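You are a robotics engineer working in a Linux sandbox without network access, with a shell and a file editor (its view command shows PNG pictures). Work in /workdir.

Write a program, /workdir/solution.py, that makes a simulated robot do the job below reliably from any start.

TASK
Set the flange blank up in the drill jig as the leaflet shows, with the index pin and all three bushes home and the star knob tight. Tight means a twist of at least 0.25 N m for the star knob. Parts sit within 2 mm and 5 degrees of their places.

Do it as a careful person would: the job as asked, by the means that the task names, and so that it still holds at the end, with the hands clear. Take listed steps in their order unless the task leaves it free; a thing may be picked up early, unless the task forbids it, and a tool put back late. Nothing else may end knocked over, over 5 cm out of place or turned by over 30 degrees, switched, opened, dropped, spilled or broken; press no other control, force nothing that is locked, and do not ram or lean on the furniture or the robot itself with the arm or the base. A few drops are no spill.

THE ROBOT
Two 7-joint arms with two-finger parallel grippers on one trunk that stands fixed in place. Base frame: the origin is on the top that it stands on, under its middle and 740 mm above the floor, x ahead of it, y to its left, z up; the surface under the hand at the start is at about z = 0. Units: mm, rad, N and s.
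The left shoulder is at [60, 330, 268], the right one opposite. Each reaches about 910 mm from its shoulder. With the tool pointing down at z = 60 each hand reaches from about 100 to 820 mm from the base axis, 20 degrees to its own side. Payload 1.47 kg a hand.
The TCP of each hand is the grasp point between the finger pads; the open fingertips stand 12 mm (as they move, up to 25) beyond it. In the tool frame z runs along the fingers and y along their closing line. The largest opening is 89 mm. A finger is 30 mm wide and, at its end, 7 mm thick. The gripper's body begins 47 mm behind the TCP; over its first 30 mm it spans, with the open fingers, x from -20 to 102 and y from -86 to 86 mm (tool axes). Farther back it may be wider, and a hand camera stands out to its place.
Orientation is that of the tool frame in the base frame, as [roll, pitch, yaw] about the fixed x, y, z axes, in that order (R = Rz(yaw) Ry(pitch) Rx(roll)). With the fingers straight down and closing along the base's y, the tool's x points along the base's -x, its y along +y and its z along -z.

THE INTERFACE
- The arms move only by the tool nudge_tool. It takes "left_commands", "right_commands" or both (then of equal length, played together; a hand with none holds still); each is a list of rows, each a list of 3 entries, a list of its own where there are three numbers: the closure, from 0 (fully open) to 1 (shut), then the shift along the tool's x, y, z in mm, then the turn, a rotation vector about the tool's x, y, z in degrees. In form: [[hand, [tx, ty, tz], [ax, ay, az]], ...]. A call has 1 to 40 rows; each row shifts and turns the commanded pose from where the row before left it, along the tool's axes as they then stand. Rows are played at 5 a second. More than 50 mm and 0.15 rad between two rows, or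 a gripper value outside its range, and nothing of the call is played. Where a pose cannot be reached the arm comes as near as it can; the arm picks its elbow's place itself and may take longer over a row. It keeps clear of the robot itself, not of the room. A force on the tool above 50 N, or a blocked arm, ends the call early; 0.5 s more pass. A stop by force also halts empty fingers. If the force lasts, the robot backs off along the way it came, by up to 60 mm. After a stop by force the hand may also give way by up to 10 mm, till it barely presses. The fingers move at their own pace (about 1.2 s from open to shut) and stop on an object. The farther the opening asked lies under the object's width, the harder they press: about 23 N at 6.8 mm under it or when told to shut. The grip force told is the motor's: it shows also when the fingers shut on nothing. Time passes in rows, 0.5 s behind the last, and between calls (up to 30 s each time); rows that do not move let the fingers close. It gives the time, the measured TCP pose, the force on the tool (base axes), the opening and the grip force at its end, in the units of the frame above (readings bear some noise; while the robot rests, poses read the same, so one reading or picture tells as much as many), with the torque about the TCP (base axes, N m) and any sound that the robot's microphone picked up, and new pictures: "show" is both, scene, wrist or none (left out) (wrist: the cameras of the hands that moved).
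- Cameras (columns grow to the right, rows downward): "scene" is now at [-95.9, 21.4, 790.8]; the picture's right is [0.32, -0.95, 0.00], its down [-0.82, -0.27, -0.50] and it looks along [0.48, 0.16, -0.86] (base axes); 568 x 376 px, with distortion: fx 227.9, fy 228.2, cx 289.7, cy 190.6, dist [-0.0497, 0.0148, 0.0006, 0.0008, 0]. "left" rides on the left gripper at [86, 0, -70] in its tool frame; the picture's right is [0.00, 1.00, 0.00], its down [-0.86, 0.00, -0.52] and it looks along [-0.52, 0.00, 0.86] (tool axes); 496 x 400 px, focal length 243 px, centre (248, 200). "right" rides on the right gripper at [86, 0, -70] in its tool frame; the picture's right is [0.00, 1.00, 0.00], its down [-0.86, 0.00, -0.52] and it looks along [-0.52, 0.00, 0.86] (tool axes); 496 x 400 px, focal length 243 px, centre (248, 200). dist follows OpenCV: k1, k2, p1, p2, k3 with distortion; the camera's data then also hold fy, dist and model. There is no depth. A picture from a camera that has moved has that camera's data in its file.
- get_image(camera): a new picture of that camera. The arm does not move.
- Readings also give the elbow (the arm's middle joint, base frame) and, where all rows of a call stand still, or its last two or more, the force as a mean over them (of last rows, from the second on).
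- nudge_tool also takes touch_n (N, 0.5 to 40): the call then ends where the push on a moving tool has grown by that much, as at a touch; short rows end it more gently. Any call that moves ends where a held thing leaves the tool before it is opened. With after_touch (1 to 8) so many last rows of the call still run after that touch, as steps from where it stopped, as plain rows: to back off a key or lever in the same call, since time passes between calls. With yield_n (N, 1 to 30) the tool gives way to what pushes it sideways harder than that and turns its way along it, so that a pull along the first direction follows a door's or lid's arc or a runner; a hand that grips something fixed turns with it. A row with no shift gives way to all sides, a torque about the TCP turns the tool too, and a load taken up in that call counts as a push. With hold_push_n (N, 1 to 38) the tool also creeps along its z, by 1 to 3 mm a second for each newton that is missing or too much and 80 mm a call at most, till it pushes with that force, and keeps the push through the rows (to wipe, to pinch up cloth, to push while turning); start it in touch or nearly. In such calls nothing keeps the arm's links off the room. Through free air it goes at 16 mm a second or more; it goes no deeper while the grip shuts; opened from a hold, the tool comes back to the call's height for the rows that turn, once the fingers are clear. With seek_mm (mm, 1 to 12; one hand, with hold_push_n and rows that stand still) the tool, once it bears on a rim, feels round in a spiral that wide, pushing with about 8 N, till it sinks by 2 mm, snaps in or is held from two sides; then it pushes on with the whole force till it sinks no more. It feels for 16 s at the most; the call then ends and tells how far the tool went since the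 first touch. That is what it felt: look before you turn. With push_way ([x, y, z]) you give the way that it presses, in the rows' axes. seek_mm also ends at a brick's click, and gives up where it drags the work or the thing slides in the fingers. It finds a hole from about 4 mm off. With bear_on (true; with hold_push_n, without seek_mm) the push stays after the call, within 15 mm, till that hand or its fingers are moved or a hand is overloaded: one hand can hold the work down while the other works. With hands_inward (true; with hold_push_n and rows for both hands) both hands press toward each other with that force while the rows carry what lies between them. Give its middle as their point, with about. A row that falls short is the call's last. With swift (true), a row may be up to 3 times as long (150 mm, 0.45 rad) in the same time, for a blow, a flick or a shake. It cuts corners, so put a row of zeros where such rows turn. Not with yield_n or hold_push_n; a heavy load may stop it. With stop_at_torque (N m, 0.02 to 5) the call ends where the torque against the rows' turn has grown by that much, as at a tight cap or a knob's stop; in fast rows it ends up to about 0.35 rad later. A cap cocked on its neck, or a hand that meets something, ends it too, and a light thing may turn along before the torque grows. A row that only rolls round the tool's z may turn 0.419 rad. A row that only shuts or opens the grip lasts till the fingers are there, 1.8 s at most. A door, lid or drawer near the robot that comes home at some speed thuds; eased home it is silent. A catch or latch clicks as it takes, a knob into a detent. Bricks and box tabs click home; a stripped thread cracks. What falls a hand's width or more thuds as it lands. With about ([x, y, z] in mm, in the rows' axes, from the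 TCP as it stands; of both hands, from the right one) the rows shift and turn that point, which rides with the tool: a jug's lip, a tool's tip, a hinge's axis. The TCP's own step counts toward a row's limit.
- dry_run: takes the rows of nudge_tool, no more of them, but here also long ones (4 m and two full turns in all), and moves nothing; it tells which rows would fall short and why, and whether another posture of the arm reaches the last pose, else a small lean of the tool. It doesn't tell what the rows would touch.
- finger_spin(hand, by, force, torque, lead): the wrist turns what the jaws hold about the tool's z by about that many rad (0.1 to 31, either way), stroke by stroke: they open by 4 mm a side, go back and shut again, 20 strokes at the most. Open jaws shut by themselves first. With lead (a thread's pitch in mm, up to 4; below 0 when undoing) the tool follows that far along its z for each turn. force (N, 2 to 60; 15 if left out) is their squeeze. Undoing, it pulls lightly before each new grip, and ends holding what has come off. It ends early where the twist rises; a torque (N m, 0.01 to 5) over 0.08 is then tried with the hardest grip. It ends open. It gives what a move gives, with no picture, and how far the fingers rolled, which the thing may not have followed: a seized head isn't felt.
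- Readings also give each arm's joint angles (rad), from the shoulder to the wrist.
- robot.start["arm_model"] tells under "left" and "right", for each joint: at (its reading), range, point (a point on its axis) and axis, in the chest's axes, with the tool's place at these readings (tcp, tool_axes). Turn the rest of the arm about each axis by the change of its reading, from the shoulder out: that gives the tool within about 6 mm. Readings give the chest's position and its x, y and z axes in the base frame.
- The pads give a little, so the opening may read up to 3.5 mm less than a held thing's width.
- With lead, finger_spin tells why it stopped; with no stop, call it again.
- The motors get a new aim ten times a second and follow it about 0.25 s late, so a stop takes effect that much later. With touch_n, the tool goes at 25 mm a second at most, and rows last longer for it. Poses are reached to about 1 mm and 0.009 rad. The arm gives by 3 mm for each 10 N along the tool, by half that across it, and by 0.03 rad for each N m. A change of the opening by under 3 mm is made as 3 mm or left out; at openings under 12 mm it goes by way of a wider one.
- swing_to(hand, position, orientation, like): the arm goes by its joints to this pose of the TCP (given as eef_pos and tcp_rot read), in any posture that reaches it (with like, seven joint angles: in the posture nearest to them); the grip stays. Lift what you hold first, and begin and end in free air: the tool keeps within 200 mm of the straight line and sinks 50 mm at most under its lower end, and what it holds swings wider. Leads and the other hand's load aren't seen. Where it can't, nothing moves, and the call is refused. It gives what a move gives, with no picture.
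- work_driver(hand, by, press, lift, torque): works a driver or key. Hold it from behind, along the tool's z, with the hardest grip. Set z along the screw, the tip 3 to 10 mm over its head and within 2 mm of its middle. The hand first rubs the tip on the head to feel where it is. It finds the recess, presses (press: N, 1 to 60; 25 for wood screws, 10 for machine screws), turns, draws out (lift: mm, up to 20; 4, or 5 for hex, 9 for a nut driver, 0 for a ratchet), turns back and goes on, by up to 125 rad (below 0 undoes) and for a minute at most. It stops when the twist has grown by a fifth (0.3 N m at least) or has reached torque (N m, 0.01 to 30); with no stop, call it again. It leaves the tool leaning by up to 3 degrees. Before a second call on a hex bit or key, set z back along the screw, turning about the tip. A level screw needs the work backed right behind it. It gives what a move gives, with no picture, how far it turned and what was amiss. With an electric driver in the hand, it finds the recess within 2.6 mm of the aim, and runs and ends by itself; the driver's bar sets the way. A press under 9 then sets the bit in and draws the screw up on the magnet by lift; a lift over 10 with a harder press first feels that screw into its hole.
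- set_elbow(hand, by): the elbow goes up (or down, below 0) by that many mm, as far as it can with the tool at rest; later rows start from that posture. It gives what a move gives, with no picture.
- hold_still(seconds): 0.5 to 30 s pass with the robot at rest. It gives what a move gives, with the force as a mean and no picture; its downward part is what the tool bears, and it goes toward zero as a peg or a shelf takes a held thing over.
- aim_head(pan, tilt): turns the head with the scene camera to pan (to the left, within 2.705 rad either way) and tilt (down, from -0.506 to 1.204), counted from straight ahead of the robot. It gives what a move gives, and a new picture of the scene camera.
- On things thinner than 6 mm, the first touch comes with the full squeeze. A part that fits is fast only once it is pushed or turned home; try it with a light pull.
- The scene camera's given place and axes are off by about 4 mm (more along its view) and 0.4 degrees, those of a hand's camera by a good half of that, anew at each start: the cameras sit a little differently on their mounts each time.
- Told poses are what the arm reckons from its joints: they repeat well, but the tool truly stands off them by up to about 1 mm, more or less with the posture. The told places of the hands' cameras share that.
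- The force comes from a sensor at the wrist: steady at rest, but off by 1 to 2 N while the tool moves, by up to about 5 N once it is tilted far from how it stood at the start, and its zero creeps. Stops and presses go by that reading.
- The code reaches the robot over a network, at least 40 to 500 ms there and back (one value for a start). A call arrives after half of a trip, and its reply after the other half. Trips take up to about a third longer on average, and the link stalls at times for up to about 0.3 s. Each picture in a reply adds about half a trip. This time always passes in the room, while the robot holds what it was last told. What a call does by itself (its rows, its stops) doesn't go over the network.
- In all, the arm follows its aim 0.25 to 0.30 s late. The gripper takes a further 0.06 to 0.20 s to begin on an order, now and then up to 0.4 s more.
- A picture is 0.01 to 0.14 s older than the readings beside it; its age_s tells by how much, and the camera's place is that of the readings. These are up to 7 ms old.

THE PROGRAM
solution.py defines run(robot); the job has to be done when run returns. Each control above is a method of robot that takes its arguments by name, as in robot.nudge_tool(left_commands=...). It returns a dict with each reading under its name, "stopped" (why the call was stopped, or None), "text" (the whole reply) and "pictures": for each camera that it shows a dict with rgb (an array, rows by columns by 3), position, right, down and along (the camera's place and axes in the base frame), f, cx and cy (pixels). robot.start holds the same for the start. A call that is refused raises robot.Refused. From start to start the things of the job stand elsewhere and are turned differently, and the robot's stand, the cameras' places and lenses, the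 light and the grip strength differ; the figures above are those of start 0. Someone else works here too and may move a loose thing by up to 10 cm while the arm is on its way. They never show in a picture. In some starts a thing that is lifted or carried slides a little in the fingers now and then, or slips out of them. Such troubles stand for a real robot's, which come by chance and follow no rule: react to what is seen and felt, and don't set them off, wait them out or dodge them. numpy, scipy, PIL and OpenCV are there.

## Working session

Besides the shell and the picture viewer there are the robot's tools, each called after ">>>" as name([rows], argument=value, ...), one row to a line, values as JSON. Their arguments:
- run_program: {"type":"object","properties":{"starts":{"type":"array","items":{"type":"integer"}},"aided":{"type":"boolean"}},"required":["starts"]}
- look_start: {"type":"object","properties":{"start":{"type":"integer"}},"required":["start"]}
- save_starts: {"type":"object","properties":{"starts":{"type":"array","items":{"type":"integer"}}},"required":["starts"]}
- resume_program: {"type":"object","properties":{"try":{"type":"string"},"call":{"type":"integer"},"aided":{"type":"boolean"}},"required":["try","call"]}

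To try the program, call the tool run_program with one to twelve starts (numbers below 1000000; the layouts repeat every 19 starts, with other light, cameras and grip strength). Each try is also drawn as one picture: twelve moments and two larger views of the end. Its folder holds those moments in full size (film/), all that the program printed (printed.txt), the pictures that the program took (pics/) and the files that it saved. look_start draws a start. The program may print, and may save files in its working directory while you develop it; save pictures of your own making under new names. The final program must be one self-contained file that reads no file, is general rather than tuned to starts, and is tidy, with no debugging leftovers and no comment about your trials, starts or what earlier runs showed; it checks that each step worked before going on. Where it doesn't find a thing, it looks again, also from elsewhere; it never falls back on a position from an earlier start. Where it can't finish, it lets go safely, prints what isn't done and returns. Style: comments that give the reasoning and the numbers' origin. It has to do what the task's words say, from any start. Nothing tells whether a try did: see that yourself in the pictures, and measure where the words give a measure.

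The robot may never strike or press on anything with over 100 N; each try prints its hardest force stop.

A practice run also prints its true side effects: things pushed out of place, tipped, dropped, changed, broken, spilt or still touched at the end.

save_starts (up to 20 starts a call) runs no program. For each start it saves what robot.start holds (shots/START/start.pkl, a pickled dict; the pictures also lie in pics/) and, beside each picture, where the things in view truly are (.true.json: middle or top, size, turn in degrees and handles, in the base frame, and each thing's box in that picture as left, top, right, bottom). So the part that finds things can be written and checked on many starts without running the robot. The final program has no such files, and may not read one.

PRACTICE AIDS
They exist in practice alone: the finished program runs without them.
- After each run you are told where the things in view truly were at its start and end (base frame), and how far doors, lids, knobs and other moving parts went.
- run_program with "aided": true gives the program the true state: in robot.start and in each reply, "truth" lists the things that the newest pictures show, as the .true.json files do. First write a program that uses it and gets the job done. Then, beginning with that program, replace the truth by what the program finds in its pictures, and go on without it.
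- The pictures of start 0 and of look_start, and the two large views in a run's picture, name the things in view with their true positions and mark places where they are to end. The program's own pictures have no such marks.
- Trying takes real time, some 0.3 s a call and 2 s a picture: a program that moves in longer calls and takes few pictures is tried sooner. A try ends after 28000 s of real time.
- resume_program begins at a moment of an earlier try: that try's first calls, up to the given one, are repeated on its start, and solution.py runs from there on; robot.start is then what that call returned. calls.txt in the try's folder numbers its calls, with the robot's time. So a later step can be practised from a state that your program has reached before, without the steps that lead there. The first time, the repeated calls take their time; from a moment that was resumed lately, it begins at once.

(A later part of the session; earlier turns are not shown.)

```bash
cd /workdir && sed -n 1,330p src/6_job.py
```

```text
# ---------------------------------------------------------------------------------------------------------------------
# The job

# The leaflet's steps: the part, where its foot ends in the jig's frame, the height at which the foot meets what guides
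# it (spigot, hub, plate or stud), how far from its place it may seem to be, and the share of its edges that must show.
# The washer and the knob have play on the stud, which a camera that looks down at 25 degrees takes for twice as much in
# height; and the stud hides the washer's hole, while the knob is black on its own shadow.
Step = namedtuple('Step', 'name place entry tolerance match', defaults=[2, 0.75])
BLANK = Step('flange blank', (0, 0, 26), 46, match=0.6)
PLATE = Step('jig plate', (0, 0, 36), 56, match=0.6)
PIN = Step('index pin', (POST, 0, 22), 48)
BUSHES = [Step('drill bush', (x, y, 37), 48) for x, y, _ in BUSH_HOLES]
WASHER = Step('clamp washer', (0, 0, 62), 82, 4, 0.5)
KNOB = Step('star knob', (0, 0, 80), 82, 4, 0.4)        # started on the thread
KNOB_HOME = KNOB._replace(place=(0, 0, 71))             # screwed down on the washer
STEPS = [BLANK, PLATE, PIN, *BUSHES, WASHER, KNOB]

# A grip takes the point at height `along` on the part's axis, `aside` along the tool's x and `depth` within the
# fingertips. The depths keep the fingers about 2 mm off the bench and off the part's shoulder.
Grip = namedtuple('Grip', 'width along aside depth pitch', defaults=[0, 0, 0])
# Each part is taken by its hub or head, so that it hangs straight.
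UPRIGHT = {'flange blank': Grip(36, 13), 'jig plate': Grip(48, 14.5), 'index pin': Grip(17.5, 28.5),
           'drill bush': Grip(20, 13, -2), 'clamp washer': Grip(46, 1.8), 'star knob': Grip(39.5, 13)}
LYING = {'index pin': Grip(17.5, 35, 0, 7), 'drill bush': Grip(20, 17, 0, 8), 'star knob': Grip(43, 21, 0, 12)}
# The hand clears the bench from a pitch of -60 to one of +30, which is just enough to stand a lying part up.
TO_STAND = {'index pin': Grip(17.5, 35, -10, 6), 'drill bush': Grip(20, 17, -9, 6.5), 'star knob': Grip(43, 21, -1, 11)}
# For a part that is upside down: a grip, and the pitch at which it is laid on its side.
TO_LAY = {'index pin': (Grip(17.5, 35, -8, 7), -60), 'drill bush': (Grip(14, 5, -8, 3.5), -60),
          'star knob': (Grip(22, 6, -11, 6, -60), 30)}
# A way to take a part: the grip, the yaws to choose from, the pitch at which the part is then put down again (None if
# it can go straight to the jig), and the room that the hand needs.
Way = namedtuple('Way', 'grip yaws release room', defaults=[None, 3])

CARRY = 150.0           # TCP height at which every held part clears the stud (82) and the tin (70)
CAMERA = np.array([86.0, 0.0, -70.0])       # in the tool frame
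ASKEW = 6               # a standing part that is tilted by less is taken as if it were level
SETBACKS = 20           # in any one step, enough for a part that keeps slipping; then the job is given up


def grip_pose(part, grip, yaw):
    """The pose of the hand that holds a part in a grip."""
    return pose_with(part.place(grip.along * UP), [grip.aside, 0, fingertip(grip.width) - grip.depth], yaw, grip.pitch)


def ways_to_take(part):
    """The ways to take a part as it rests, the best first."""
    name, yaws, lean = part.name, range(0, 360, 15), part.lean
    if name == 'star knob':     # across its flats
        yaws = [part.yaw + angle for angle in range(0, 360, 60)]
    if part.tilt < ASKEW:
        ways, grips = [Way(UPRIGHT[name], yaws)], [(UPRIGHT[name], yaws)]
    elif part.tilt > 45 and name == 'clamp washer':     # on edge: it is taken from above and tipped over
        ways, grips = [Way(Grip(46, 4.5, 0, 4), [lean, lean + 180], -60)], []
    elif part.tilt < 45 or name not in LYING:       # the hand leans with it
        ways, grips = [], [(UPRIGHT[name]._replace(pitch=-part.tilt), [lean]),
                           (UPRIGHT[name]._replace(pitch=part.tilt), [lean + 180])]
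        grips += [(UPRIGHT[name], yaws)] * (part.tilt < 25)         # or the jaws set it straight
    elif part.tilt > 135:
        grip, release = TO_LAY[name]
        ways, grips = [Way(grip, yaws, release)], [(grip._replace(pitch=0), yaws)]
    else:
        by_its_ends = LYING[name]._replace(width=part.shape.height, along=part.shape.height / 2)
        ways = [Way(TO_STAND[name]._replace(pitch=-15 - part.tilt / 2), [lean], -15 + part.tilt / 2, room=5)]
        grips = [(LYING[name], [lean, lean + 180]), (by_its_ends, [lean + 90, lean - 90])]
    # The other ways only move it to where there is more room. Beside another thing the fingers may have to take it 6 mm
    # from their edge, and close to an arm's foot the hand has to lean.
    for pitch, aside in ((0, 0), (20, 9), (-20, -9), (0, 9), (0, -9), (30, 9), (-35, -9)):
        for grip, yaws in grips:
            if aside and (not pitch or name not in LYING or part.tilt > 45):    # low grips use the lower corner
                grip = grip._replace(aside=aside, depth=grip.depth - 6 * math.tan(math.radians(abs(pitch))))
            ways.append(Way(grip._replace(pitch=grip.pitch + pitch), yaws, pitch))
    return [way for way in ways if -61 < way.grip.pitch < 31]


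class Job:
    """What is known of the bench, what is still to do, and how it is done."""

    def __init__(self, robot):
        self.robot = robot
        self.arms = [Arm(robot, 'left'), Arm(robot, 'right')]
        self.bench = self.walls = self.jig = None       # known after the first survey
        self.todo = list(STEPS)
        self.tight = False
        self.loose = []         # the parts that are not in their seats, where they were last seen
        self.missed = []        # the places where a part was expected, but could not be seen or reached
        self.doubts = []        # the places where the next part may lie askew
        self.failed = []        # the grips that did not work since the last survey
        self.surveys = 0

    # ----- what stands where

    def seat(self, step):
        """A step's part where it is to end."""
        # In the jig the plate's foot is lost in its own shadow, so only its top is measured there.
        return Thing(step.name, self.jig.place(step.place), self.jig.axes, PLATE_TOP if step is PLATE else None)

    def pegs(self):
        """The steps done whose parts stand loose in the plate."""
        return [step for step in (PIN, *BUSHES) if step not in self.todo]

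    def assembly(self):
        """The jig and the parts that are in it."""
        return [self.jig] + [self.seat(step) for step in STEPS if step not in self.todo]

    def locate_jig(self, arm, views, held=(), **options):
        """Takes the jig's place from the widest thing in it that lies open to view. Returns that thing, if it shows."""
        others = self.assembly()
        landmark = others.pop(min(len(others) - 1, 2))      # the plate, or else the blank, or else the jig itself
        landmark.edges = landmark.edges + [edge._replace(points=edge.points + np.subtract(step.place, PLATE.place))
                                           for step in self.pegs() for edge in SHAPES[step.name].edges]
        spins = landmark.spins if PIN in self.todo else ()      # the pin holds the plate to the jig's yaw
        seen = fit_edges(landmark, views, np.eye(3)[:2], spins, [*others, *held], **options)
        if seen.match < FITS:
            return None
        self.jig = Thing('jig', at_height(seen.at, 0), seen.axes if BLANK in self.todo else self.jig.axes)
        arm.jig_at = self.jig.at
        return seen

    def obstacles(self, but=None):
        things = [thing for thing in self.assembly() + self.loose if thing is not but]
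        return Obstacles(np.max([self.bench.clutter, self.bench.walls, *map(footprint, things)], axis=0))

    def survey(self):
        """Photographs the whole bench and finds the jig and all loose parts.

        From 400 mm up the hands clear the leaflet, and eight pictures show each place in reach from several sides.
        """
        views = []
        shift = [(0, 0), (-40, 70), (15, -70)][self.surveys % 3]       # each time from other places
        self.surveys += 1
        for arm, outer, inner in zip(self.arms, (480, -330), (200, -60)):
            self.make_room(arm)
            for x, y, pitch in ((270, outer, -25), (445, outer, -10), (445, inner, -10), (270, inner, -25)):
                spot = np.array([x + shift[0], y + shift[1], 400])
                try:
                    arm.go(pose_with(spot, CAMERA, arm.facing(spot + [70, 0, 0], 25).yaw, pitch))
                except Setback:
                    pass        # a picture from where the hand got to serves as well
                views.append(arm.look())
        self.bench = Bench(views, [arm.foot for arm in self.arms])
        self.walls = Obstacles(self.bench.walls)
        if not self.jig:
            self.jig = next((jig for jig in self.bench.search('jig') if jig.match > 0.3), None)
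            if not self.jig:
                raise Setback('the jig was not found')
        self.loose, self.failed = [], []
        wanted = [step.name for step in self.todo]
        # A part in plain view matches by 0.5 or more. The bar is set far lower, as each is looked at again from close.
        for name in dict.fromkeys(wanted):
            found = [part for part in self.bench.search(name, self.assembly() + self.loose) if part.match > 0.15]
            missed = [part for part in found if any(apart(part.middle, place) < 15 for place in self.missed)]
            self.loose += [part for part in found if part not in missed][:wanted.count(name)]
            if name == wanted[0] and len(found) - len(missed) < wanted.count(name):     # it may have fallen on the jig
                self.doubts = [self.jig.at, *[part.middle for part in missed]]
        self.bench.forget(self.assembly() + self.loose)

    def views_round(self, arm, point, height=CARRY):
        """Pictures of a place from as many of four sides as the hand can get to, each taken when it is asked for."""
        aside = (height - 90) / 2       # along the camera's slanting view, where the place shows before the fingers
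        for twist in sorted((40, 130, 220, 310), reverse=arm.twist(arm.aim) > 180):
            pose = pose_with(at_height(point, height), [-aside, 0, 0], arm.facing(point, twist).yaw)
            has_room = self.walls.clearance(pose, hand_points(WIDEST)) > 10
            if has_room and arm.may_reach(pose) and self.can_reach(arm, pose):
                arm.closure = 0
                self.travel(arm, pose)
                yield arm.look()

    def examine(self, name, point):
        """Looks for a part in any attitude within 130 mm of a point, which takes in all of the jig."""
        known = [thing for thing in self.assembly() + self.loose if apart(thing.at, point) < 220]
        views = []
        arms = sorted(self.arms, key=lambda arm: (not arm.mount.any(), arm.effort(point)))
        # Beside the leaflet, the mast or an arm's foot the hands have little room, and may have to look from higher up.
        for (height, enough), arm in itertools.product(((CARRY, 3), (LEAFLET[2] + 45, 2)), arms):
            if len(views) < enough:
                self.make_room(arm)
                views += self.views_round(arm, point, height)
        for view in views:
            view.allow_for(known, name)
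            view.mark_paper(self.bench.barred, AREA)
        part = find_askew(name, point, views, 130) if len(views) > 1 else None
        if not part or part.match < 0.3 or AREA.read(self.bench.barred, part.middle):
            return None
        self.bench.forget([part])
        self.loose.append(part)
        return part

    def calibrate(self, arm):
        """Finds how the camera really sits on the hand, from views of the jig at three yaws and two heights."""
        views = []
        for twist, z in ((40, 230), (40, 140), (130, 140), (220, 140)):
            pose = arm.facing(at_height(self.jig.at, z), twist)
            self.travel(arm, pose)
            views.append(arm.look())
        # The survey and the camera's offset together misplace the jig by up to 8 pixels, so the search starts there.
        if not self.locate_jig(arm, views, reaches=(8, 5, 3, 2, 1.5), calibrate=True):
            arm.mount[:] = 0
            raise Setback(f'the {arm.side} camera could not be calibrated')

    # ----- getting about

    def make_room(self, arm):
        """Parks the other arm."""
        for other in self.arms:
            if other is not arm and not other.parked:
                self.travel(other, other.parking)

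    def route(self, arm, goal):
        """Up to carrying height, across, and down; round the leaflet, the mast and the arm's foot if need be."""
        start, end = arm.aim.raised(CARRY), goal.raised(CARRY)
        if apart(start.at, end.at) < 10 and abs(arm.twist(start) - arm.twist(end)) < 10:
            return [goal]
        if not self.walls:
            return [start, end, goal]
        points = np.concatenate([hand_points(WIDEST), *([arm.held.outline()] if arm.held else [])])
        # It keeps 20 mm from the walls and 200 mm from the foot, unless it begins or ends nearer than that.
        needed = min(20, *[self.walls.clearance(pose, points) - 3 for pose in (start, end)])
        reach = min(200, *[apart(pose.at, arm.foot) - 5 for pose in (start, end)])
        middle = arm.between(start, end, 0.5)
        spots = sorted(box_points([[200, -500, middle.at[2]], [500, 600, middle.at[2]]], 100),
                       key=lambda spot: apart(start.at, spot) + apart(spot, end.at))
        detours = [[arm.facing(spot, arm.twist(middle), middle.pitch)] for spot in spots[:16]]
        # The last resort turns the hand only at the point between.
        detours += [[arm.facing(spot, arm.twist(pose), pose.pitch) for pose in (start, end)] for spot in spots[:16]]
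        # A hand that leans far over sweeps wide as it turns, so it stands up for the way.
        level = [[pose._replace(pitch=0) for pose in (start, end)]] if min(start.pitch, end.pitch) < -40 else []
        for detour in [*level, [], *detours]:
            path = [start, *detour, end]
            if all(apart(pose.at, arm.foot) > reach and self.walls.clearance(pose, points) > needed
                   for pose in arm.steps(path, 48)[len(arm.steps([start], 48)):]):
                return path + [goal]
        raise Setback('there is no clear way')

    def travel(self, arm, goal):
        arm.go(*self.route(arm, goal))
        if goal.at[2] >= CARRY:
            arm.raise_elbow()

    def can_reach(self, arm, pose):
        try:
            return arm.reaches(self.route(arm, pose))
        except Setback:
            return False

    # ----- taking a part

    def grips(self, arm, part, way, obstacles, slack):
        """The poses and openings for a way to take a part: first those with room round the hand, then the nearest."""
        options = []
        for pose in [grip_pose(part, way.grip, yaw) for yaw in way.yaws]:
            poses = [pose]
            if part.name == 'jig plate' and way.release is None:    # the grip also settles the hand's yaw in the jig
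                poses.append(Pose(self.jig.at, pose.yaw + self.jig.yaw - part.yaw))
            if not all(map(arm.may_reach, poses)) or any(pose.is_near(other) for other in self.failed):
                continue
            turning = np.abs(np.diff([arm.twist(each) for each in [arm.aim, *poses]])).sum()
            for spare in (22, 12):      # the jaws open by 11 mm a side, or by 6 where it is tight
                points = hand_points(way.grip.width + spare)
                room = obstacles.clearance(pose, points)
                # Only the last 25 mm are gone by feel, so the hand must be clear above them.
                if room >= way.room - slack and obstacles.clearance(pose.shifted(25 * UP), points) > 0:
                    options.append((min(room, 12) + spare / 4 - turning / 100, pose, way.grip.width + spare))
        return [option[1:] for option in sorted(options, key=lambda option: -option[0])]

    def plan(self, part):
        """Chooses the arm, the way, the pose and the opening with which to take a part, if there are any."""
        obstacles, arms = self.obstacles(but=part), sorted(self.arms, key=lambda arm: arm.effort(part.at))
        # The map errs on the safe side by up to three cells, so where it shows no room the fingers may still find some.
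        for slack, arm, way in itertools.product((0, 9), arms, ways_to_take(part)):
            refused = set()
            for pose, opening in self.grips(arm, part, way, obstacles, slack):
                self.make_room(arm)
                sector = arm.twist(pose) // 30      # a dry run takes time, and its neighbours would fare alike
                if sector not in refused and self.can_reach(arm, pose):
                    return arm, way, pose, opening
                refused.add(sector)
        return None

    def sight(self, part, views):
        """Finds the part anew in one or two close views, and notes where it is, or that it is gone or in doubt."""
        self.loose.remove(part)
        views[-1].mark_paper(self.bench.barred, AREA)
        if len(views) == 1:
            seen = recognise(part.name, part.middle, views, 40, part.floor)     # moved further, it needs a new survey
        else:       # a knob that seemed to lie may still turn out to stand on its head
            knob = part.name == 'star knob'
            seen = triangulate(part, views) if knob or not part.lies else None
            if not seen and part.lies:
                seen = recognise(part.name, part.middle, views, 8, part.floor, lying=knob)
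        if not seen:
            self.doubts.append(part.middle)
            raise Setback(f'the {part.name} does not stand as it did')
        if seen.match < 0.2:
            self.missed.append(part.middle)
            raise Setback(f'the {part.name} is not where it was')
        self.loose.append(seen)
        return seen

    def approach(self, arm, part, pose):
        """Comes down to just above the part, looking at it twice on the way. Returns it as now seen."""
        views = [arm.look()]
        seen = self.sight(part, views)
        if apart(seen.middle, part.middle) > 12:        # it has been moved, and the grip must be planned anew
            return seen
        arm.hover(max(part, seen, key=lambda thing: thing.top), pose.shifted(at_height(seen.middle - part.middle, 0)))
        return self.sight(seen, [*views, arm.look()])

    def pick(self, arm, part, way):
        """Grips the part with the hand that is just above it."""
        yaw, grip = arm.aim.yaw, way.grip
        if part.lies:
            yaw += wrap(part.lean - yaw, 90)
        elif part.name == 'star knob' and len(way.yaws) > 1:
            yaw += wrap(part.yaw - yaw, 60)
        pose = grip_pose(part, grip, yaw)
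        # Until the grip has worked, it counts as failed, and the part's place as doubtful.
        self.loose.remove(part)
        self.failed.append(pose)
        self.doubts.append(part.middle)
        arm.go(pose._replace(at=at_height(pose.at, arm.aim.at[2] - 10)))
        arm.feel(pose, 6)       # well above the 2 N by which the sensor errs in motion
        if arm.at[2] > pose.at[2] + 3 + 2 * (part.tilt > ASKEW):
            raise Setback(f'the fingers did not get down to the {part.name}')
        arm.grip(0)
        arm.take_stock()
        if not -5 < arm.opening - grip.width < 4.5:     # the pads give by 3.5 mm; the knob's lobes add as much
            raise Setback(f'the fingers did not get the {part.name}')
        arm.held, arm.release = part.relative(arm.at, arm.axes), way.release or 0
        arm.held.at[1] -= arm.held.place(grip.along * UP)[1]        # the jaws centre it
        # Off the bare bench it may be wedged, so the first pull is limited to thrice the blank's weight.
```

```bash
cd /workdir && sed -n 331,800p src/6_job.py
```

```text
        if part.top > part.shape.height + 3 and arm.feel(arm.aim.shifted(25 * UP), 25):
            arm.let_go()
            raise Setback(f'the {part.name} does not come free')
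        self.failed.pop()
        self.doubts.clear()

    def find(self, name):
        """The part of this name that is to be taken next, and whether it has just been examined from all sides."""
        if not self.doubts and name not in [part.name for part in self.loose]:
            self.survey()
        while self.doubts:
            if part := self.examine(name, self.doubts.pop(0)):
                return part, True
        parts = [part for part in self.loose if part.name == name]
        if not parts:
            raise Setback(f'the {name} was not found')
        return max(parts, key=lambda part: (part.tilt < 45, part.match)), False

    def fetch(self, name):
        """Gets a part upright into a hand that points down, if need be by way of the bench. Returns that arm."""
        for _ in range(8):      # enough to calibrate, and to move a part, lay it down and stand it up, twice over
            part, examined = self.find(name)
            if not (plan := self.plan(part)):
                self.loose.remove(part)
                self.missed.append(part.middle)
                self.doubts += [part.middle] * (not examined)       # it may not rest as it seemed to
                raise Setback(f'no hand can get at the {name}')
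            arm, way, pose, opening = plan
            if not examined and not arm.mount.any():
                self.calibrate(arm)
                continue
            arm.closure = 1 - opening / WIDEST
            self.travel(arm, pose.raised(CARRY))
            if examined:
                arm.hover(part, pose)
            seen = part if examined else self.approach(arm, part, pose)
            if np.linalg.norm(seen.middle - part.middle) < 12 and seen.axes[:, 2] @ part.axes[:, 2] > 0.9:
                self.pick(arm, seen, way)
                if way.release is None and not examined:
                    return arm
                self.set_down(arm)
        raise Setback(f'the {name} could not be taken')

    def set_down(self, arm):
        """Puts the held part on a free patch of the bench, from where it can be taken as it then lies."""
        held, obstacles = arm.held, self.obstacles()
        points = np.concatenate([hand_points(round(arm.opening) + 22), held.outline()])
        # Patches where the arm can turn the hand freely. Room for the fingers all round the part is worth a way of
        # 200 mm. The plate's disc takes up two thirds of its size, so less may do if its tail points the right way.
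        rooms = [(AREA.read(obstacles.gaps, spot)[0], spot) for spot in box_points([[160, -480, 0], [600, 560, 0]], 40)
                 if 260 < apart(spot, arm.foot) < 600]
        rooms.sort(key=lambda room: apart(room[1], arm.at) + 200 * (room[0] < held.size + 30))
        for spot in [spot for room, spot in rooms if room > 2 / 3 * held.size + 12]:
            for twist in sorted(range(45, 316, 45), key=lambda twist: abs(twist - arm.twist(arm.aim))):
                pose = pose_with(spot, held.middle, arm.facing(spot, twist).yaw, arm.release)
                pose = pose.shifted(-(points @ pose.axes[2] + pose.at[2]).min() * UP)
                axes = pose.axes @ held.axes
                if abs(axes[2, 2]) > 0.7 or held.name not in LYING:
                    tilt = 180 * (axes[2, 2] < 0 and held.name in LYING)        # the washer's faces are alike
                    part, poses = rest(held.name, spot, 0, heading(axes[:, 1]) - 90, tilt), [pose]
                else:
                    part = rest(held.name, spot, 0, heading(axes[:, 2]), LYING_TILTS[held.name][0])
                    poses = [pose, grip_pose(part, ways_to_take(part)[0].grip, part.lean)]
                if (all(arm.may_reach(each) and obstacles.clearance(each, points) > 12 for each in poses)
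                        and all(self.can_reach(arm, each) for each in poses)):
                    self.travel(arm, pose.shifted(12 * UP))
                    arm.feel(pose.shifted(-4 * UP), 3)
                    arm.let_go()
                    self.loose.append(part)
                    return
        raise Setback(f'there is no room to put the {held.name} down')

    # ----- fitting a part

    def fitting_yaw(self, arm, seat):
        """The hand's yaw for fitting the held part: with room round the fingers, and little turning."""
        yaws = range(0, 360, 15)
        if seat.name == 'drill bush':       # the fingers go either side of the hole, clear of the collar
            yaws = [heading(seat.at - self.jig.at) + angle for angle in (180, 0)]
        elif seat.name == 'star knob':      # with room for the first half turn
            return arm.facing(seat.at, 180).yaw + 100
        obstacles, points = self.obstacles(), hand_points(UPRIGHT[seat.name].width + 16)

        def merit(yaw):
            pose = arm.fitting(seat, yaw)
            turning = abs(arm.twist(pose) - arm.twist(arm.aim))
            return arm.may_reach(pose), min(obstacles.clearance(pose.shifted(8 * UP), points), 9) - turning / 100

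        return max(yaws, key=merit)

    def insert(self, arm, step):
        """Lowers the held part into its seat."""
        self.jig.at = arm.jig_at
        yaw = self.fitting_yaw(arm, self.seat(step))
        self.travel(arm, arm.fitting(self.seat(step), yaw).raised(CARRY))
        view = arm.look()
        arm.check_grip(view)
        held = [arm.held.carried(view.tool_at, view.tool_axes)]
        plate = PLATE not in self.todo and self.locate_jig(arm, [view], held)       # a held blank or plate hides it
        # The plate may have been knocked round since it went on, and the washer off; now they can still be put right.
        if step is PIN and self.vote(view, PLATE, held) < 1:
            self.reopen([PLATE])
        if step is KNOB and self.vote(view, WASHER, held) < 0:
            self.reopen([WASHER])
        seat = self.seat(step)
        if plate:       # it may lie turned a little, till the pin draws it round
            seat.at = self.jig.at + plate.axes @ step.place
        pose, depth = arm.fitting(seat, yaw), step.entry - step.place[2]
        arm.go(pose.raised(CARRY), pose.shifted((depth + 5) * UP), step=25)
        # The mouths are chamfered, and draw the part in if the hand gives way to them. The fits are loose, so a light
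        # push will do, and it creeps at some 16 mm a second. A part that stays on the rim is felt into its hole.
        seconds = 1.2 + depth / 14
        arm.push(8, seconds, yield_n=2)
        if arm.at[2] > pose.at[2] + max(depth - 2.5, 2):
            arm.push(8, 0.6, seek_mm=4)
        if arm.at[2] > pose.at[2] + 2:
            arm.push(14, seconds, yield_n=2)
        # More than half way in, a part binds only because the fingers hold it askew, and drops home as they open.
        if arm.at[2] > pose.at[2] + max(depth / 2, 3.5):
            raise Setback(f'the {step.name} does not go in')

    def start_thread(self, arm):
        """Gives the knob its first half turn under a light push, and tries with a light pull whether it has caught."""
        foot = arm.held.carried(arm.at, arm.axes).at
        arm.push(4, 0.4, [pose_with(foot, arm.held.at, arm.aim.yaw - angle) for angle in range(21, 211, 21)])
        height = arm.at[2]
        arm.feel(arm.aim.shifted(12 * UP), 10, step=1)      # from a push of 4 N to a pull of 6 N
        if arm.at[2] > height + 4:      # the arm itself gives by 3 mm under those 10 N
            raise Setback('the star knob has not caught the thread')
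        arm.let_go()
        self.todo.remove(KNOB)

    def vote(self, view, step, held=()):
        """What a picture says of a step's part: 1 if it is home, -1 if it is not, and 0 if it cannot tell."""
        seat = self.seat(step)
        others = [thing for thing in self.assembly() if thing.name != step.name or apart(thing.at, seat.at) > 1]
        others += held
        guesses = [seat.moved(z * UP, yaw * UP) for z in np.arange(0, step.entry - step.place[2], 4)
                   for yaw in (YAWS[step.name] if step is KNOB_HOME else [0])]
        seen = max((fit_edges(guess, [view], [UP, view.tool_axes[:, 1]], seat.spins, others) for guess in guesses),
                   key=lambda fit: fit.match)
        # At 2.5 degrees the plate's hole is 3 mm off the post's, as much as the pin's chamfer can make up.
        if seen.match < FITS or step is PLATE and abs(wrap(seen.yaw - seat.yaw)) > 2.5:
            return -int(trace_edges(view, seat, 1, others)[3] >= 12)        # unless its seat is all but hidden
        offset, ray = seen.at - seat.at, view.camera()[0] - seat.middle
        if np.linalg.norm(offset) < step.tolerance:
            return int(seen.match >= step.match)
        # An offset along the ray hardly shows in a picture, so only one of 1.5 mm across it counts against the part.
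        return -int(np.linalg.norm(np.cross(offset, ray)) > 1.5 * np.linalg.norm(ray))

    def check(self, arm, step):
        """Looks whether the part just let go is home, and the pin and bushes still are; if need be, from all sides.

        A part counts as home once more pictures are for it than against it. Those that are not go back on the list.
        """
        votes = dict.fromkeys([step, *self.pegs()], 0)
        for view in itertools.chain([arm.look()], self.views_round(arm, self.jig.at)):
            if PLATE not in self.todo:
                self.locate_jig(arm, [view], [self.seat(step)])
            votes = {each: count + self.vote(view, each) for each, count in votes.items()}
            votes = {each: count for each, count in votes.items() if count < 1}
            if not votes:
                break
        if step in self.todo:
            self.todo.remove(step)
        if votes:
            self.reopen(list(votes))

    def reopen(self, steps):
        """Puts steps back on the list. Their parts are likeliest to lie askew on the jig."""
        self.todo = [step for step in STEPS if step in steps or step in self.todo]
        self.doubts = [self.jig.at] if self.todo else []
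        raise Setback(f'the {steps[0].name} is not home')

    def fit(self, step):
        """Does one of the leaflet's steps."""
        arm = self.fetch(step.name)
        try:
            self.insert(arm, step)
        except Slipped as slip:
            if apart(arm.at, self.seat(step).at) > 20 or step is KNOB:
                raise
            print(f'Setback: {slip} right above its seat.')     # so it may well have dropped into it
        if step is KNOB:
            self.start_thread(arm)
        else:
            arm.let_go()
            self.check(arm, step)

    def tighten(self):
        """Runs the knob down its 9 mm of thread, six turns of 1.5 mm, and tightens it to twice the 0.25 N m asked."""
        arm = min(self.arms, key=lambda arm: apart(arm.at, self.jig.at))
        arm.closure = 1 - 60 / WIDEST     # 10 mm a side round the knob
        # With the fingertips at this height the pads are on the lobes, wherever on the thread the knob is.
        pose = grip_pose(self.seat(KNOB_HOME), Grip(40, 17), arm.facing(self.jig.at, 180).yaw)
        self.travel(arm, pose.shifted(30 * UP))
        if arm.feel(pose, 6):
            raise Setback('something is in the way of the fingers at the star knob')
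        for _ in range(3):      # a call's 20 strokes make two and a half turns
            stopped = arm.do('finger_spin', hand=arm.side, by=20, force=20, torque=0.5, lead=1.5)
            if stopped:
                break
        arm.let_go()
        self.check(arm, KNOB_HOME)
        if 'rose to the torque' not in stopped:
            raise Setback(f'the star knob is not tight: {stopped or "it still turns"}')
        self.tight = True

    # ----- the whole job

    def recover(self):
        """Leaves both hands empty and off the bench."""
        for arm in self.arms:
            arm.take_stock()
            if arm.closure == 1 and not arm.held:
                arm.let_go()
            if arm.aim.at[2] < CARRY - 5:
                arm.go(arm.aim.raised(CARRY), settle=True)
                arm.raise_elbow()
            if arm.held:
                self.set_down(arm)
                arm.go(arm.aim.raised(CARRY))

    def attempt(self, action, *arguments):
        """Tells whether an action worked; if not, prints why. A picture on which a fit breaks down is a setback too."""
        try:
            action(*arguments)
        except (Setback, self.robot.Refused, ValueError, cv2.error) as setback:
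            print(f'Setback: {setback}.')
            if isinstance(setback, Slipped):
                self.loose = []     # a falling part bounces, and may knock others about: all is surveyed anew
            return False
        return True

    def advance(self, step):
        """One attempt at a step, from whatever state the last one left."""
        self.recover()
        if step is KNOB_HOME:
            self.tighten()
        else:
            self.fit(step)

    def withdraw(self, arm):
        """Parks an arm with its hand empty."""
        arm.take_stock()
        if arm.held:        # no free patch was found for it, so it is lowered on to what is below
            arm.feel(Pose(at_height(arm.at, 20), arm.aim.yaw, arm.aim.pitch), 3)
            arm.let_go()
        self.travel(arm, arm.parking)

    def work(self):
        """Does the steps in their order, each till it has worked, and leaves the hands clear in any case."""
        for arm in self.arms:
            self.attempt(arm.unfold, arm.parking)
        setbacks = Counter()
        while not self.tight and SETBACKS not in setbacks.values():
            step = self.todo[0] if self.todo else KNOB_HOME
            setbacks[step] += not self.attempt(self.advance, step)
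        self.attempt(self.recover)
        for arm in self.arms:
            self.attempt(self.withdraw, arm)


def run(robot):
    job = Job(robot)
    job.work()
    for step in job.todo:
        print(f'Not done: the {step.name} is not fitted.')
    print('The jig is set up and the star knob is tight.' if job.tight else 'Not done: the star knob is not tight.')
```

```bash
cd /workdir && cat dev/t_sd.py; echo ------; cat dev/doubt.py; echo ------; cat dev/debug.py; echo -----; cat dev/ed.py; ls; ls -d */035* 2>/dev/null
```

```text
exec(open('/workdir/dev/t_sv.py').read().split("def one(")[0])
class FakeRobot:
    def __init__(s, st): s.start=st
ST=pickle.load(open(sorted(glob.glob('/workdir/shots/*/start.pkl'))[0],'rb'))
def make(run):
    _,ns=surveys('/workdir/runs/'+run)[0]; vs=[lv(run,n) for n in ns]
    job=Job(FakeRobot(ST)); job.bench=b=Bench(vs,[a.foot for a in job.arms]); job.walls=Obstacles(b.walls); job.jig=b.search('jig')[0]
    wanted=[s.name for s in STEPS]
    for name in dict.fromkeys(wanted): job.loose+=[p for p in b.search(name,job.assembly()+job.loose) if p.match>.15][:wanted.count(name)]
    b.forget(job.assembly()+job.loose); return job
def one(run):
    job=make(run); out=[run[-3:]]; parts=list(job.loose)
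    for i,name in enumerate(['flange blank','jig plate']):
        job.loose=parts[i+1:]; job.todo=STEPS[i:]
        for arm in job.arms:
            p=Thing(name,job.jig.at+36*UP,job.jig.axes); pose=grip_pose(p,UPRIGHT[name],arm.facing(p.at,90).yaw)
            arm.held=p.relative(pose.at,pose.axes); arm.release=0; arm.aim=pose
            arm.reply={arm.side+'_eef_pos':pose.at,arm.side+'_grip_width':UPRIGHT[name].width}
            got=[]
            job.can_reach=lambda a,q:(got.append(q.at),False)[1]
            t=time.process_time()
            try: job.set_down(arm)
            except Setback: pass
            ob=job.obstacles(); n=len({(round(g[0]/15),round(g[1]/15)) for g in got})
            out.append(f"{name.split()[-1]}{arm.side[0]} {n:3d}"+(f" room{AREA.read(ob.gaps,got[0])[0]:4.0f} d{apart(got[0],pose.at):4.0f}" if got else '               ')+f' {time.process_time()-t:.0f}s')
    return ' | '.join(out)
if __name__=='__main__':
    runs=[f'031_start{n}' for n in range(200,212)]+[f'032_start{n}' for n in range(212,219)]
    print(*Pool(2).map(one,runs),sep='\n')
------

# stress: every part first seems not to stand as it did
_tri, PLACES = triangulate, []
_plan0 = Job.plan; START = []
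def triangulate(part, views):
    if any(apart(part.middle, p) < 20 for p in START): return None
    return _tri(part, views)
def plan(self, part):
    if not START: START.extend(p.middle for p in self.loose)
    return _plan0(self, part)
Job.plan = plan
------


# ======================================= development only =======================================
import pickle, sys, time, traceback
LOG = open('log.txt', 'w'); DEPTH = [0]; LAST = {'clock': 0, 'truth': None}
def f1(a, n=1): return '[' + ' '.join(f'{x:.{n}f}' for x in np.ravel(a)) + ']'
def short(o):
    if isinstance(o, Thing):
        return f"<{o.name.split()[-1]} {f1(o.at)} y{(o.yaw if not 45 < o.tilt < 135 else heading(o.axes[:, 2])):.1f} t{o.tilt:.1f} m{o.match:.2f}>"
    if isinstance(o, Pose): return f'P({f1(o.at)} y{wrap(o.yaw):.0f} p{o.pitch:.0f})'
    if isinstance(o, Arm): return o.side[0].upper()
    if isinstance(o, Step): return o.name.split()[-1]
    if isinstance(o, View): return f'v{o.number}'
    if isinstance(o, Way): return f'W(w{o.grip.width} p{o.grip.pitch:.0f} r{o.release and round(o.release)})'
    if isinstance(o, (Job, range, Grip)): return ''
    if isinstance(o, (list, tuple)): return '(' + ' '.join(short(x) for x in o[:8]) + ')'
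    if isinstance(o, np.ndarray): return f1(o) if o.size < 7 else '#'
    if isinstance(o, float): return f'{o:.2f}'
    return str(o)
def log(*a): LOG.write(f"{LAST['clock']:6.1f} " + ' ' * DEPTH[0] + ' '.join(map(str, a)) + '\n'); LOG.flush()
def traced(owner, name, after=None, quiet=False):
    fn = getattr(owner, name)
    def wrapper(*a, **k):
        if not quiet: log('>', name, *[short(x) for x in a])
        DEPTH[0] += 1; t = time.process_time()
        try: r = fn(*a, **k)
        except (ValueError, cv2.error) as e:
            if not getattr(e, 'told', 0): log('!! CRASH', traceback.format_exc()); e.told = 1
            raise
        except Setback as e:
            if not getattr(e, 'told', 0): log('!!', name, e); e.told = 1
            raise
        finally: DEPTH[0] -= 1
        dt = time.process_time() - t
        if r is not None or after: log('=', name, short(r) if r is not None else '', after(*a) if after else '', f'cpu{dt:.1f}' if dt > 0.7 else '')
        return r
    setattr(owner, name, wrapper)
_do = Arm.do
def do(self, control, **o):
    try: r = _do(self, control, **o)
    except Slipped:
        LAST['clock'] = self.reply['clock']; log('. SLIP', short(self), f1(self.at), f'w{self.opening}', self.reply['stopped']); raise
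    rep = self.reply; LAST['clock'] = rep['clock']
    if 'show' not in o:
        opts = {k: v for k, v in o.items() if k in ('touch_n', 'hold_push_n', 'seek_mm', 'by', 'torque', 'yield_n')}
        extra = [f'{k}={v}' for k, v in rep.items() if 'since the first' in k or 'rolled' in k or 'sound' in k or 'heard' in k or 'micro' in k]
        log('.', short(self), control[:5], len(o.get(self.side + '_commands', [])), opts or '', f1(self.at), f'a{f1(Rotation.from_matrix(self.axes).as_euler("xyz", degrees=True) % 360 - [180, 0, 180] - [0, 360 * (self.axes[2, 0] > 0), 0])}' if 'hold_push_n' in o else '', f'w{self.opening}', 'F' + f1(rep[self.side + '_force']),
            'J' + f1(rep[self.side + '_joint angles']), *extra, '| STOP ' + r[:230] if r else '')
    return r
Arm.do = do
_look = Arm.look; COUNT = [0]
def look(self):
    v = _look(self); COUNT[0] += 1; v.number = COUNT[0]; rep = self.reply; LAST['truth'] = rep.get('truth')
    pickle.dump({'pic': rep['pictures'][self.side], 'hand': self.side, 'mount': self.mount.copy(), 'held': self.held and (self.held.name, self.held.at, self.held.axes),
                 'st': {k: x for k, x in rep.items() if k not in ('pictures', 'truth')}, 'truth': rep.get('truth')}, open(f'v{v.number:03d}.pkl', 'wb'))
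    log('. look', short(v), short(self), short(self.aim))
    return v
Arm.look = look
def truth_near(name, at):
    c = [t for t in LAST['truth'] or [] if t['name'] == name]
    if not c: return ''
    t = min(c, key=lambda t: apart(t['centre'], at)); return f"TRUE {f1(t['centre'], 0)} y{t['yaw']} t{t['tilt']}"
_fit = fit_edges
def fit_edges(thing, views, *a, **k):
    r = _fit(thing, views, *a, **k)
    if sys._getframe(1).f_code.co_name in ('locate_jig',): log('  fit', short(views), short(r), 'moved', f1((r.at - thing.at) @ (views[0].tool_axes if len(views) == 1 else np.eye(3))))
    if len(a) > 2 and len(a[0]) == 2 and a[0][0] is UP:
        key = (views[0].number, thing.name, tuple(np.round(thing.at[:2], 3)))
        if BEST[1] != key or r.match > BEST[0].match: BEST[:] = r, key
    return r
BEST = [None, None]
for _n in ('fetch', 'insert', 'set_down', 'tighten', 'pick', 'start_thread'): traced(Job, _n)
traced(Job, 'plan', quiet=True)
traced(Job, 'survey', lambda j: short([j.jig]) + ' '.join(short(p) for p in j.loose))
traced(Job, 'calibrate', lambda j, a: f1(a.mount, 2) + short(j.jig))
traced(Job, 'sight', lambda j, p, *a: truth_near(p.name, p.at), quiet=True)
traced(Arm, 'check_grip', lambda a, v: short(a.held) + f' tcp {f1(a.at)} ' + truth_near(a.held.name, a.at), quiet=True)
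traced(Job, 'vote', lambda j, v, s, *h: short(BEST[0]) + 'off' + f1(BEST[0].at - j.seat(s).at) + truth_near(s.name, j.seat(s).at), quiet=True); traced(Job, 'check', quiet=True)
_fa = find_askew
def find_askew(name, point, views, reach):
    r = _fa(name, point, views, reach); log('askew', short(views), short(r), 'mid', f1(r.middle), f'lean{r.lean:.0f} floor{r.floor:.0f}', truth_near(name, r.middle))
    pickle.dump((name, point, [v.number for v in views], [(t.name, t.at, t.axes) for t in JOB[0].assembly() + JOB[0].loose if apart(t.at, point) < 220]), open(f'x{views[0].number:03d}.pkl', 'wb')); return r
JOB = [None]; _init = Job.__init__
def init(self, robot): _init(self, robot); JOB[0] = self
Job.__init__ = init; traced(Job, 'examine')
traced(Job, 'fit', quiet=True); traced(Job, 'advance', quiet=True)
_run = run
def run(robot):
    try: _run(robot)
    except Exception: log(traceback.format_exc()); raise
    log('END'); print('clock', LAST['clock'])
-----
A='/workdir/src/5_arm.py'; J='/workdir/src/6_job.py'; B='/workdir/src/4_bench.py'; V='/workdir/src/3_vision.py'; S='/workdir/src/2_shapes.py'; H='/workdir/src/1_head.py'; D='/workdir/dev/debug.py'
def sub(path, old, new):
    s=open(path).read(); assert s.count(old)==1, (path, old[:70], s.count(old)); open(path,'w').write(s.replace(old,new))
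def between(path, a, b, new):
    s=open(path).read(); i=s.index(a); j=s.index(b,i) if b else len(s); open(path,'w').write(s[:i]+new+s[j:])
__pycache__
dev
pics
runs
shots
solution.py
src
start0
runs/035_start10
runs/035_start14
runs/035_start17
runs/035_start2
runs/035_start4
runs/035_start9
```

```bash
cd /workdir && cat dev/lg.sh; grep -n "no room" runs/035_start4/log.txt | head -3; n=$(grep -n "no room" runs/035_start4/log.txt | head -1 | cut -d: -f1); sed -n "$((n-25)),$((n+3))p" runs/035_start4/log.txt | cut -c1-200
```

```text
#!/bin/bash
# lg.sh run from to [pattern] [anti-pattern]: log lines between two clock times
awk -v a=$2 -v b=$3 '$1>=a && $1<=b' /workdir/runs/$1/log.txt | sed -E 's/ J\[[^]]*\]//; s/the [a-z]* tool went since the first touch//; s/nudge //; s/hold_push_n/push/; s/seek_mm/seek/; s/ +/ /g; s/^ //; s/ m0.00//g; s/ y0.0 t0.0//g; s/ t0.0//g; s/(; the commanded|\(the readings).*//; s/stopped in //'"; s/'//g" | grep -E "${4:-.}" | grep -Ev "${5:-^$}" | cut -c1-${W:-170} | head -${N:-30}
530: 790.7     !! set_down there is no room to put the drill bush down
533: 792.7   !! set_down there is no room to put the drill bush down
535: 792.7   !! set_down there is no room to put the drill bush down
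 758.5     . look v99 L P([516.9 211.0 316.2] y9 p-10)
 760.5     . L nudge 5  [318.0 201.1 300.5]  w88.3 F[-1.1 0.4 0.5] J[0.5 -0.3 -0.1 2.1 0.1 1.7 -2.8] 
 761.5     . look v100 L P([318.1 201.1 300.4] y-0 p-25)
 765.1     . L nudge 14  [280.5 620.5 318.6]  w88.3 F[-0.9 0.3 0.1] J[-0.1 -0.5 -0.6 2.2 -0.3 1.4 -2.3] 
 767.9     . R nudge 10  [313.7 -350.3 299.7]  w16.1 F[-0.2 -0.3 -0.3] J[-0.0 -0.4 -0.1 2.2 0.1 1.8 -2.8] 
 768.8     . look v101 R P([313.5 -350.6 299.8] y-25 p-25)
 770.8     . R nudge 5  [511.4 -360.5 316.4]  w16.1 F[-0.1 -0.4 -0.5] J[-0.0 0.1 -0.1 1.7 0.1 1.6 -2.8] 
 771.8     . look v102 R P([510.9 -360.6 316.5] y-25 p-10)
 774.0     . R nudge 7  [517.0 -51.9 316.3]  w16.1 F[0.0 -0.5 -0.1] J[0.3 0.4 0.2 1.3 -0.0 1.6 -2.7] 
 774.9     . look v103 R P([517.3 -52.5 316.5] y5 p-10)
 777.6     . R nudge 5  [316.6 -44.8 301.2]  w16.1 F[-0.4 -0.6 -0.2] J[0.4 0.0 0.3 1.8 0.2 1.7 -2.7] 
 778.5     . look v104 R P([316.6 -44.8 301.1] y19 p-25)
 778.5    = survey  (<jig [287.6 150.9 0.0] y-89.8 t0.0 m0.00>)<bush [435.4 -317.3 23.0] y180.0 t180.0 m0.67> <washer [416.0 45.0 0.0] y0.0 t0.0 m0.68> <knob [111.3 -17.2 0.0] y0.0 t0.0 m0.87> cpu1.3
 778.5    = plan (R W(w14 p0 r-60) P([428.5 -313.3 39.4] y-30 p0) 36)  
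 782.3    . R nudge 8  [428.3 -313.3 148.5]  w36.1 F[-0.2 -0.5 0.1] J[0.0 -0.2 0.0 2.5 0.0 0.8 -2.6] 
 784.0    . look v105 R P([428.0 -312.7 149.5] y-30 p-0)
 784.0    = sight <bush [435.4 -318.0 23.0] y180.0 t180.0 m0.65> TRUE [435 -318 12] y-4.0 t180 
 785.5    . R nudge 3  [427.8 -314.5 63.9]  w36.1 F[-0.4 -0.5 -0.1] J[0.0 -0.0 0.0 2.6 0.0 0.6 -2.6] 
 786.5    . look v106 R P([427.6 -314.5 64.1] y-30 p-0)
 786.5    = sight <bush [435.7 -318.0 23.0] y180.0 t180.0 m0.73> TRUE [435 -318 12] y-4.0 t180 
 786.5    > pick  R <bush [435.7 -318.0 23.0] y180.0 t180.0 m0.73> W(w14 p0 r-60)
 787.6     . R nudge 1  [429.1 -314.2 54.3]  w36.1 F[-0.8 -0.5 -0.4] J[0.0 0.0 0.0 2.6 -0.0 0.5 -2.6] 
 789.1     . R nudge 4 {'touch_n': 6} [428.7 -313.9 39.3]  w36.1 F[-0.4 -0.6 -0.2] J[0.0 0.1 0.0 2.6 -0.0 0.5 -2.6] 
 790.7     . R nudge 1  [429.2 -313.5 39.4]  w14.0 F[-0.5 -0.5 0.2] J[0.0 0.1 0.0 2.6 -0.0 0.5 -2.6] 
 790.7    > set_down  R
 790.7     !! set_down there is no room to put the drill bush down
 792.7  . R nudge 5  [429.3 -313.6 150.6]  w14.0 F[-0.1 -0.5 -0.5] J[0.0 -0.2 0.0 2.5 -0.0 0.8 -2.6] 
 792.7  > set_down  R
 792.7   !! set_down there is no room to put the drill bush down
```

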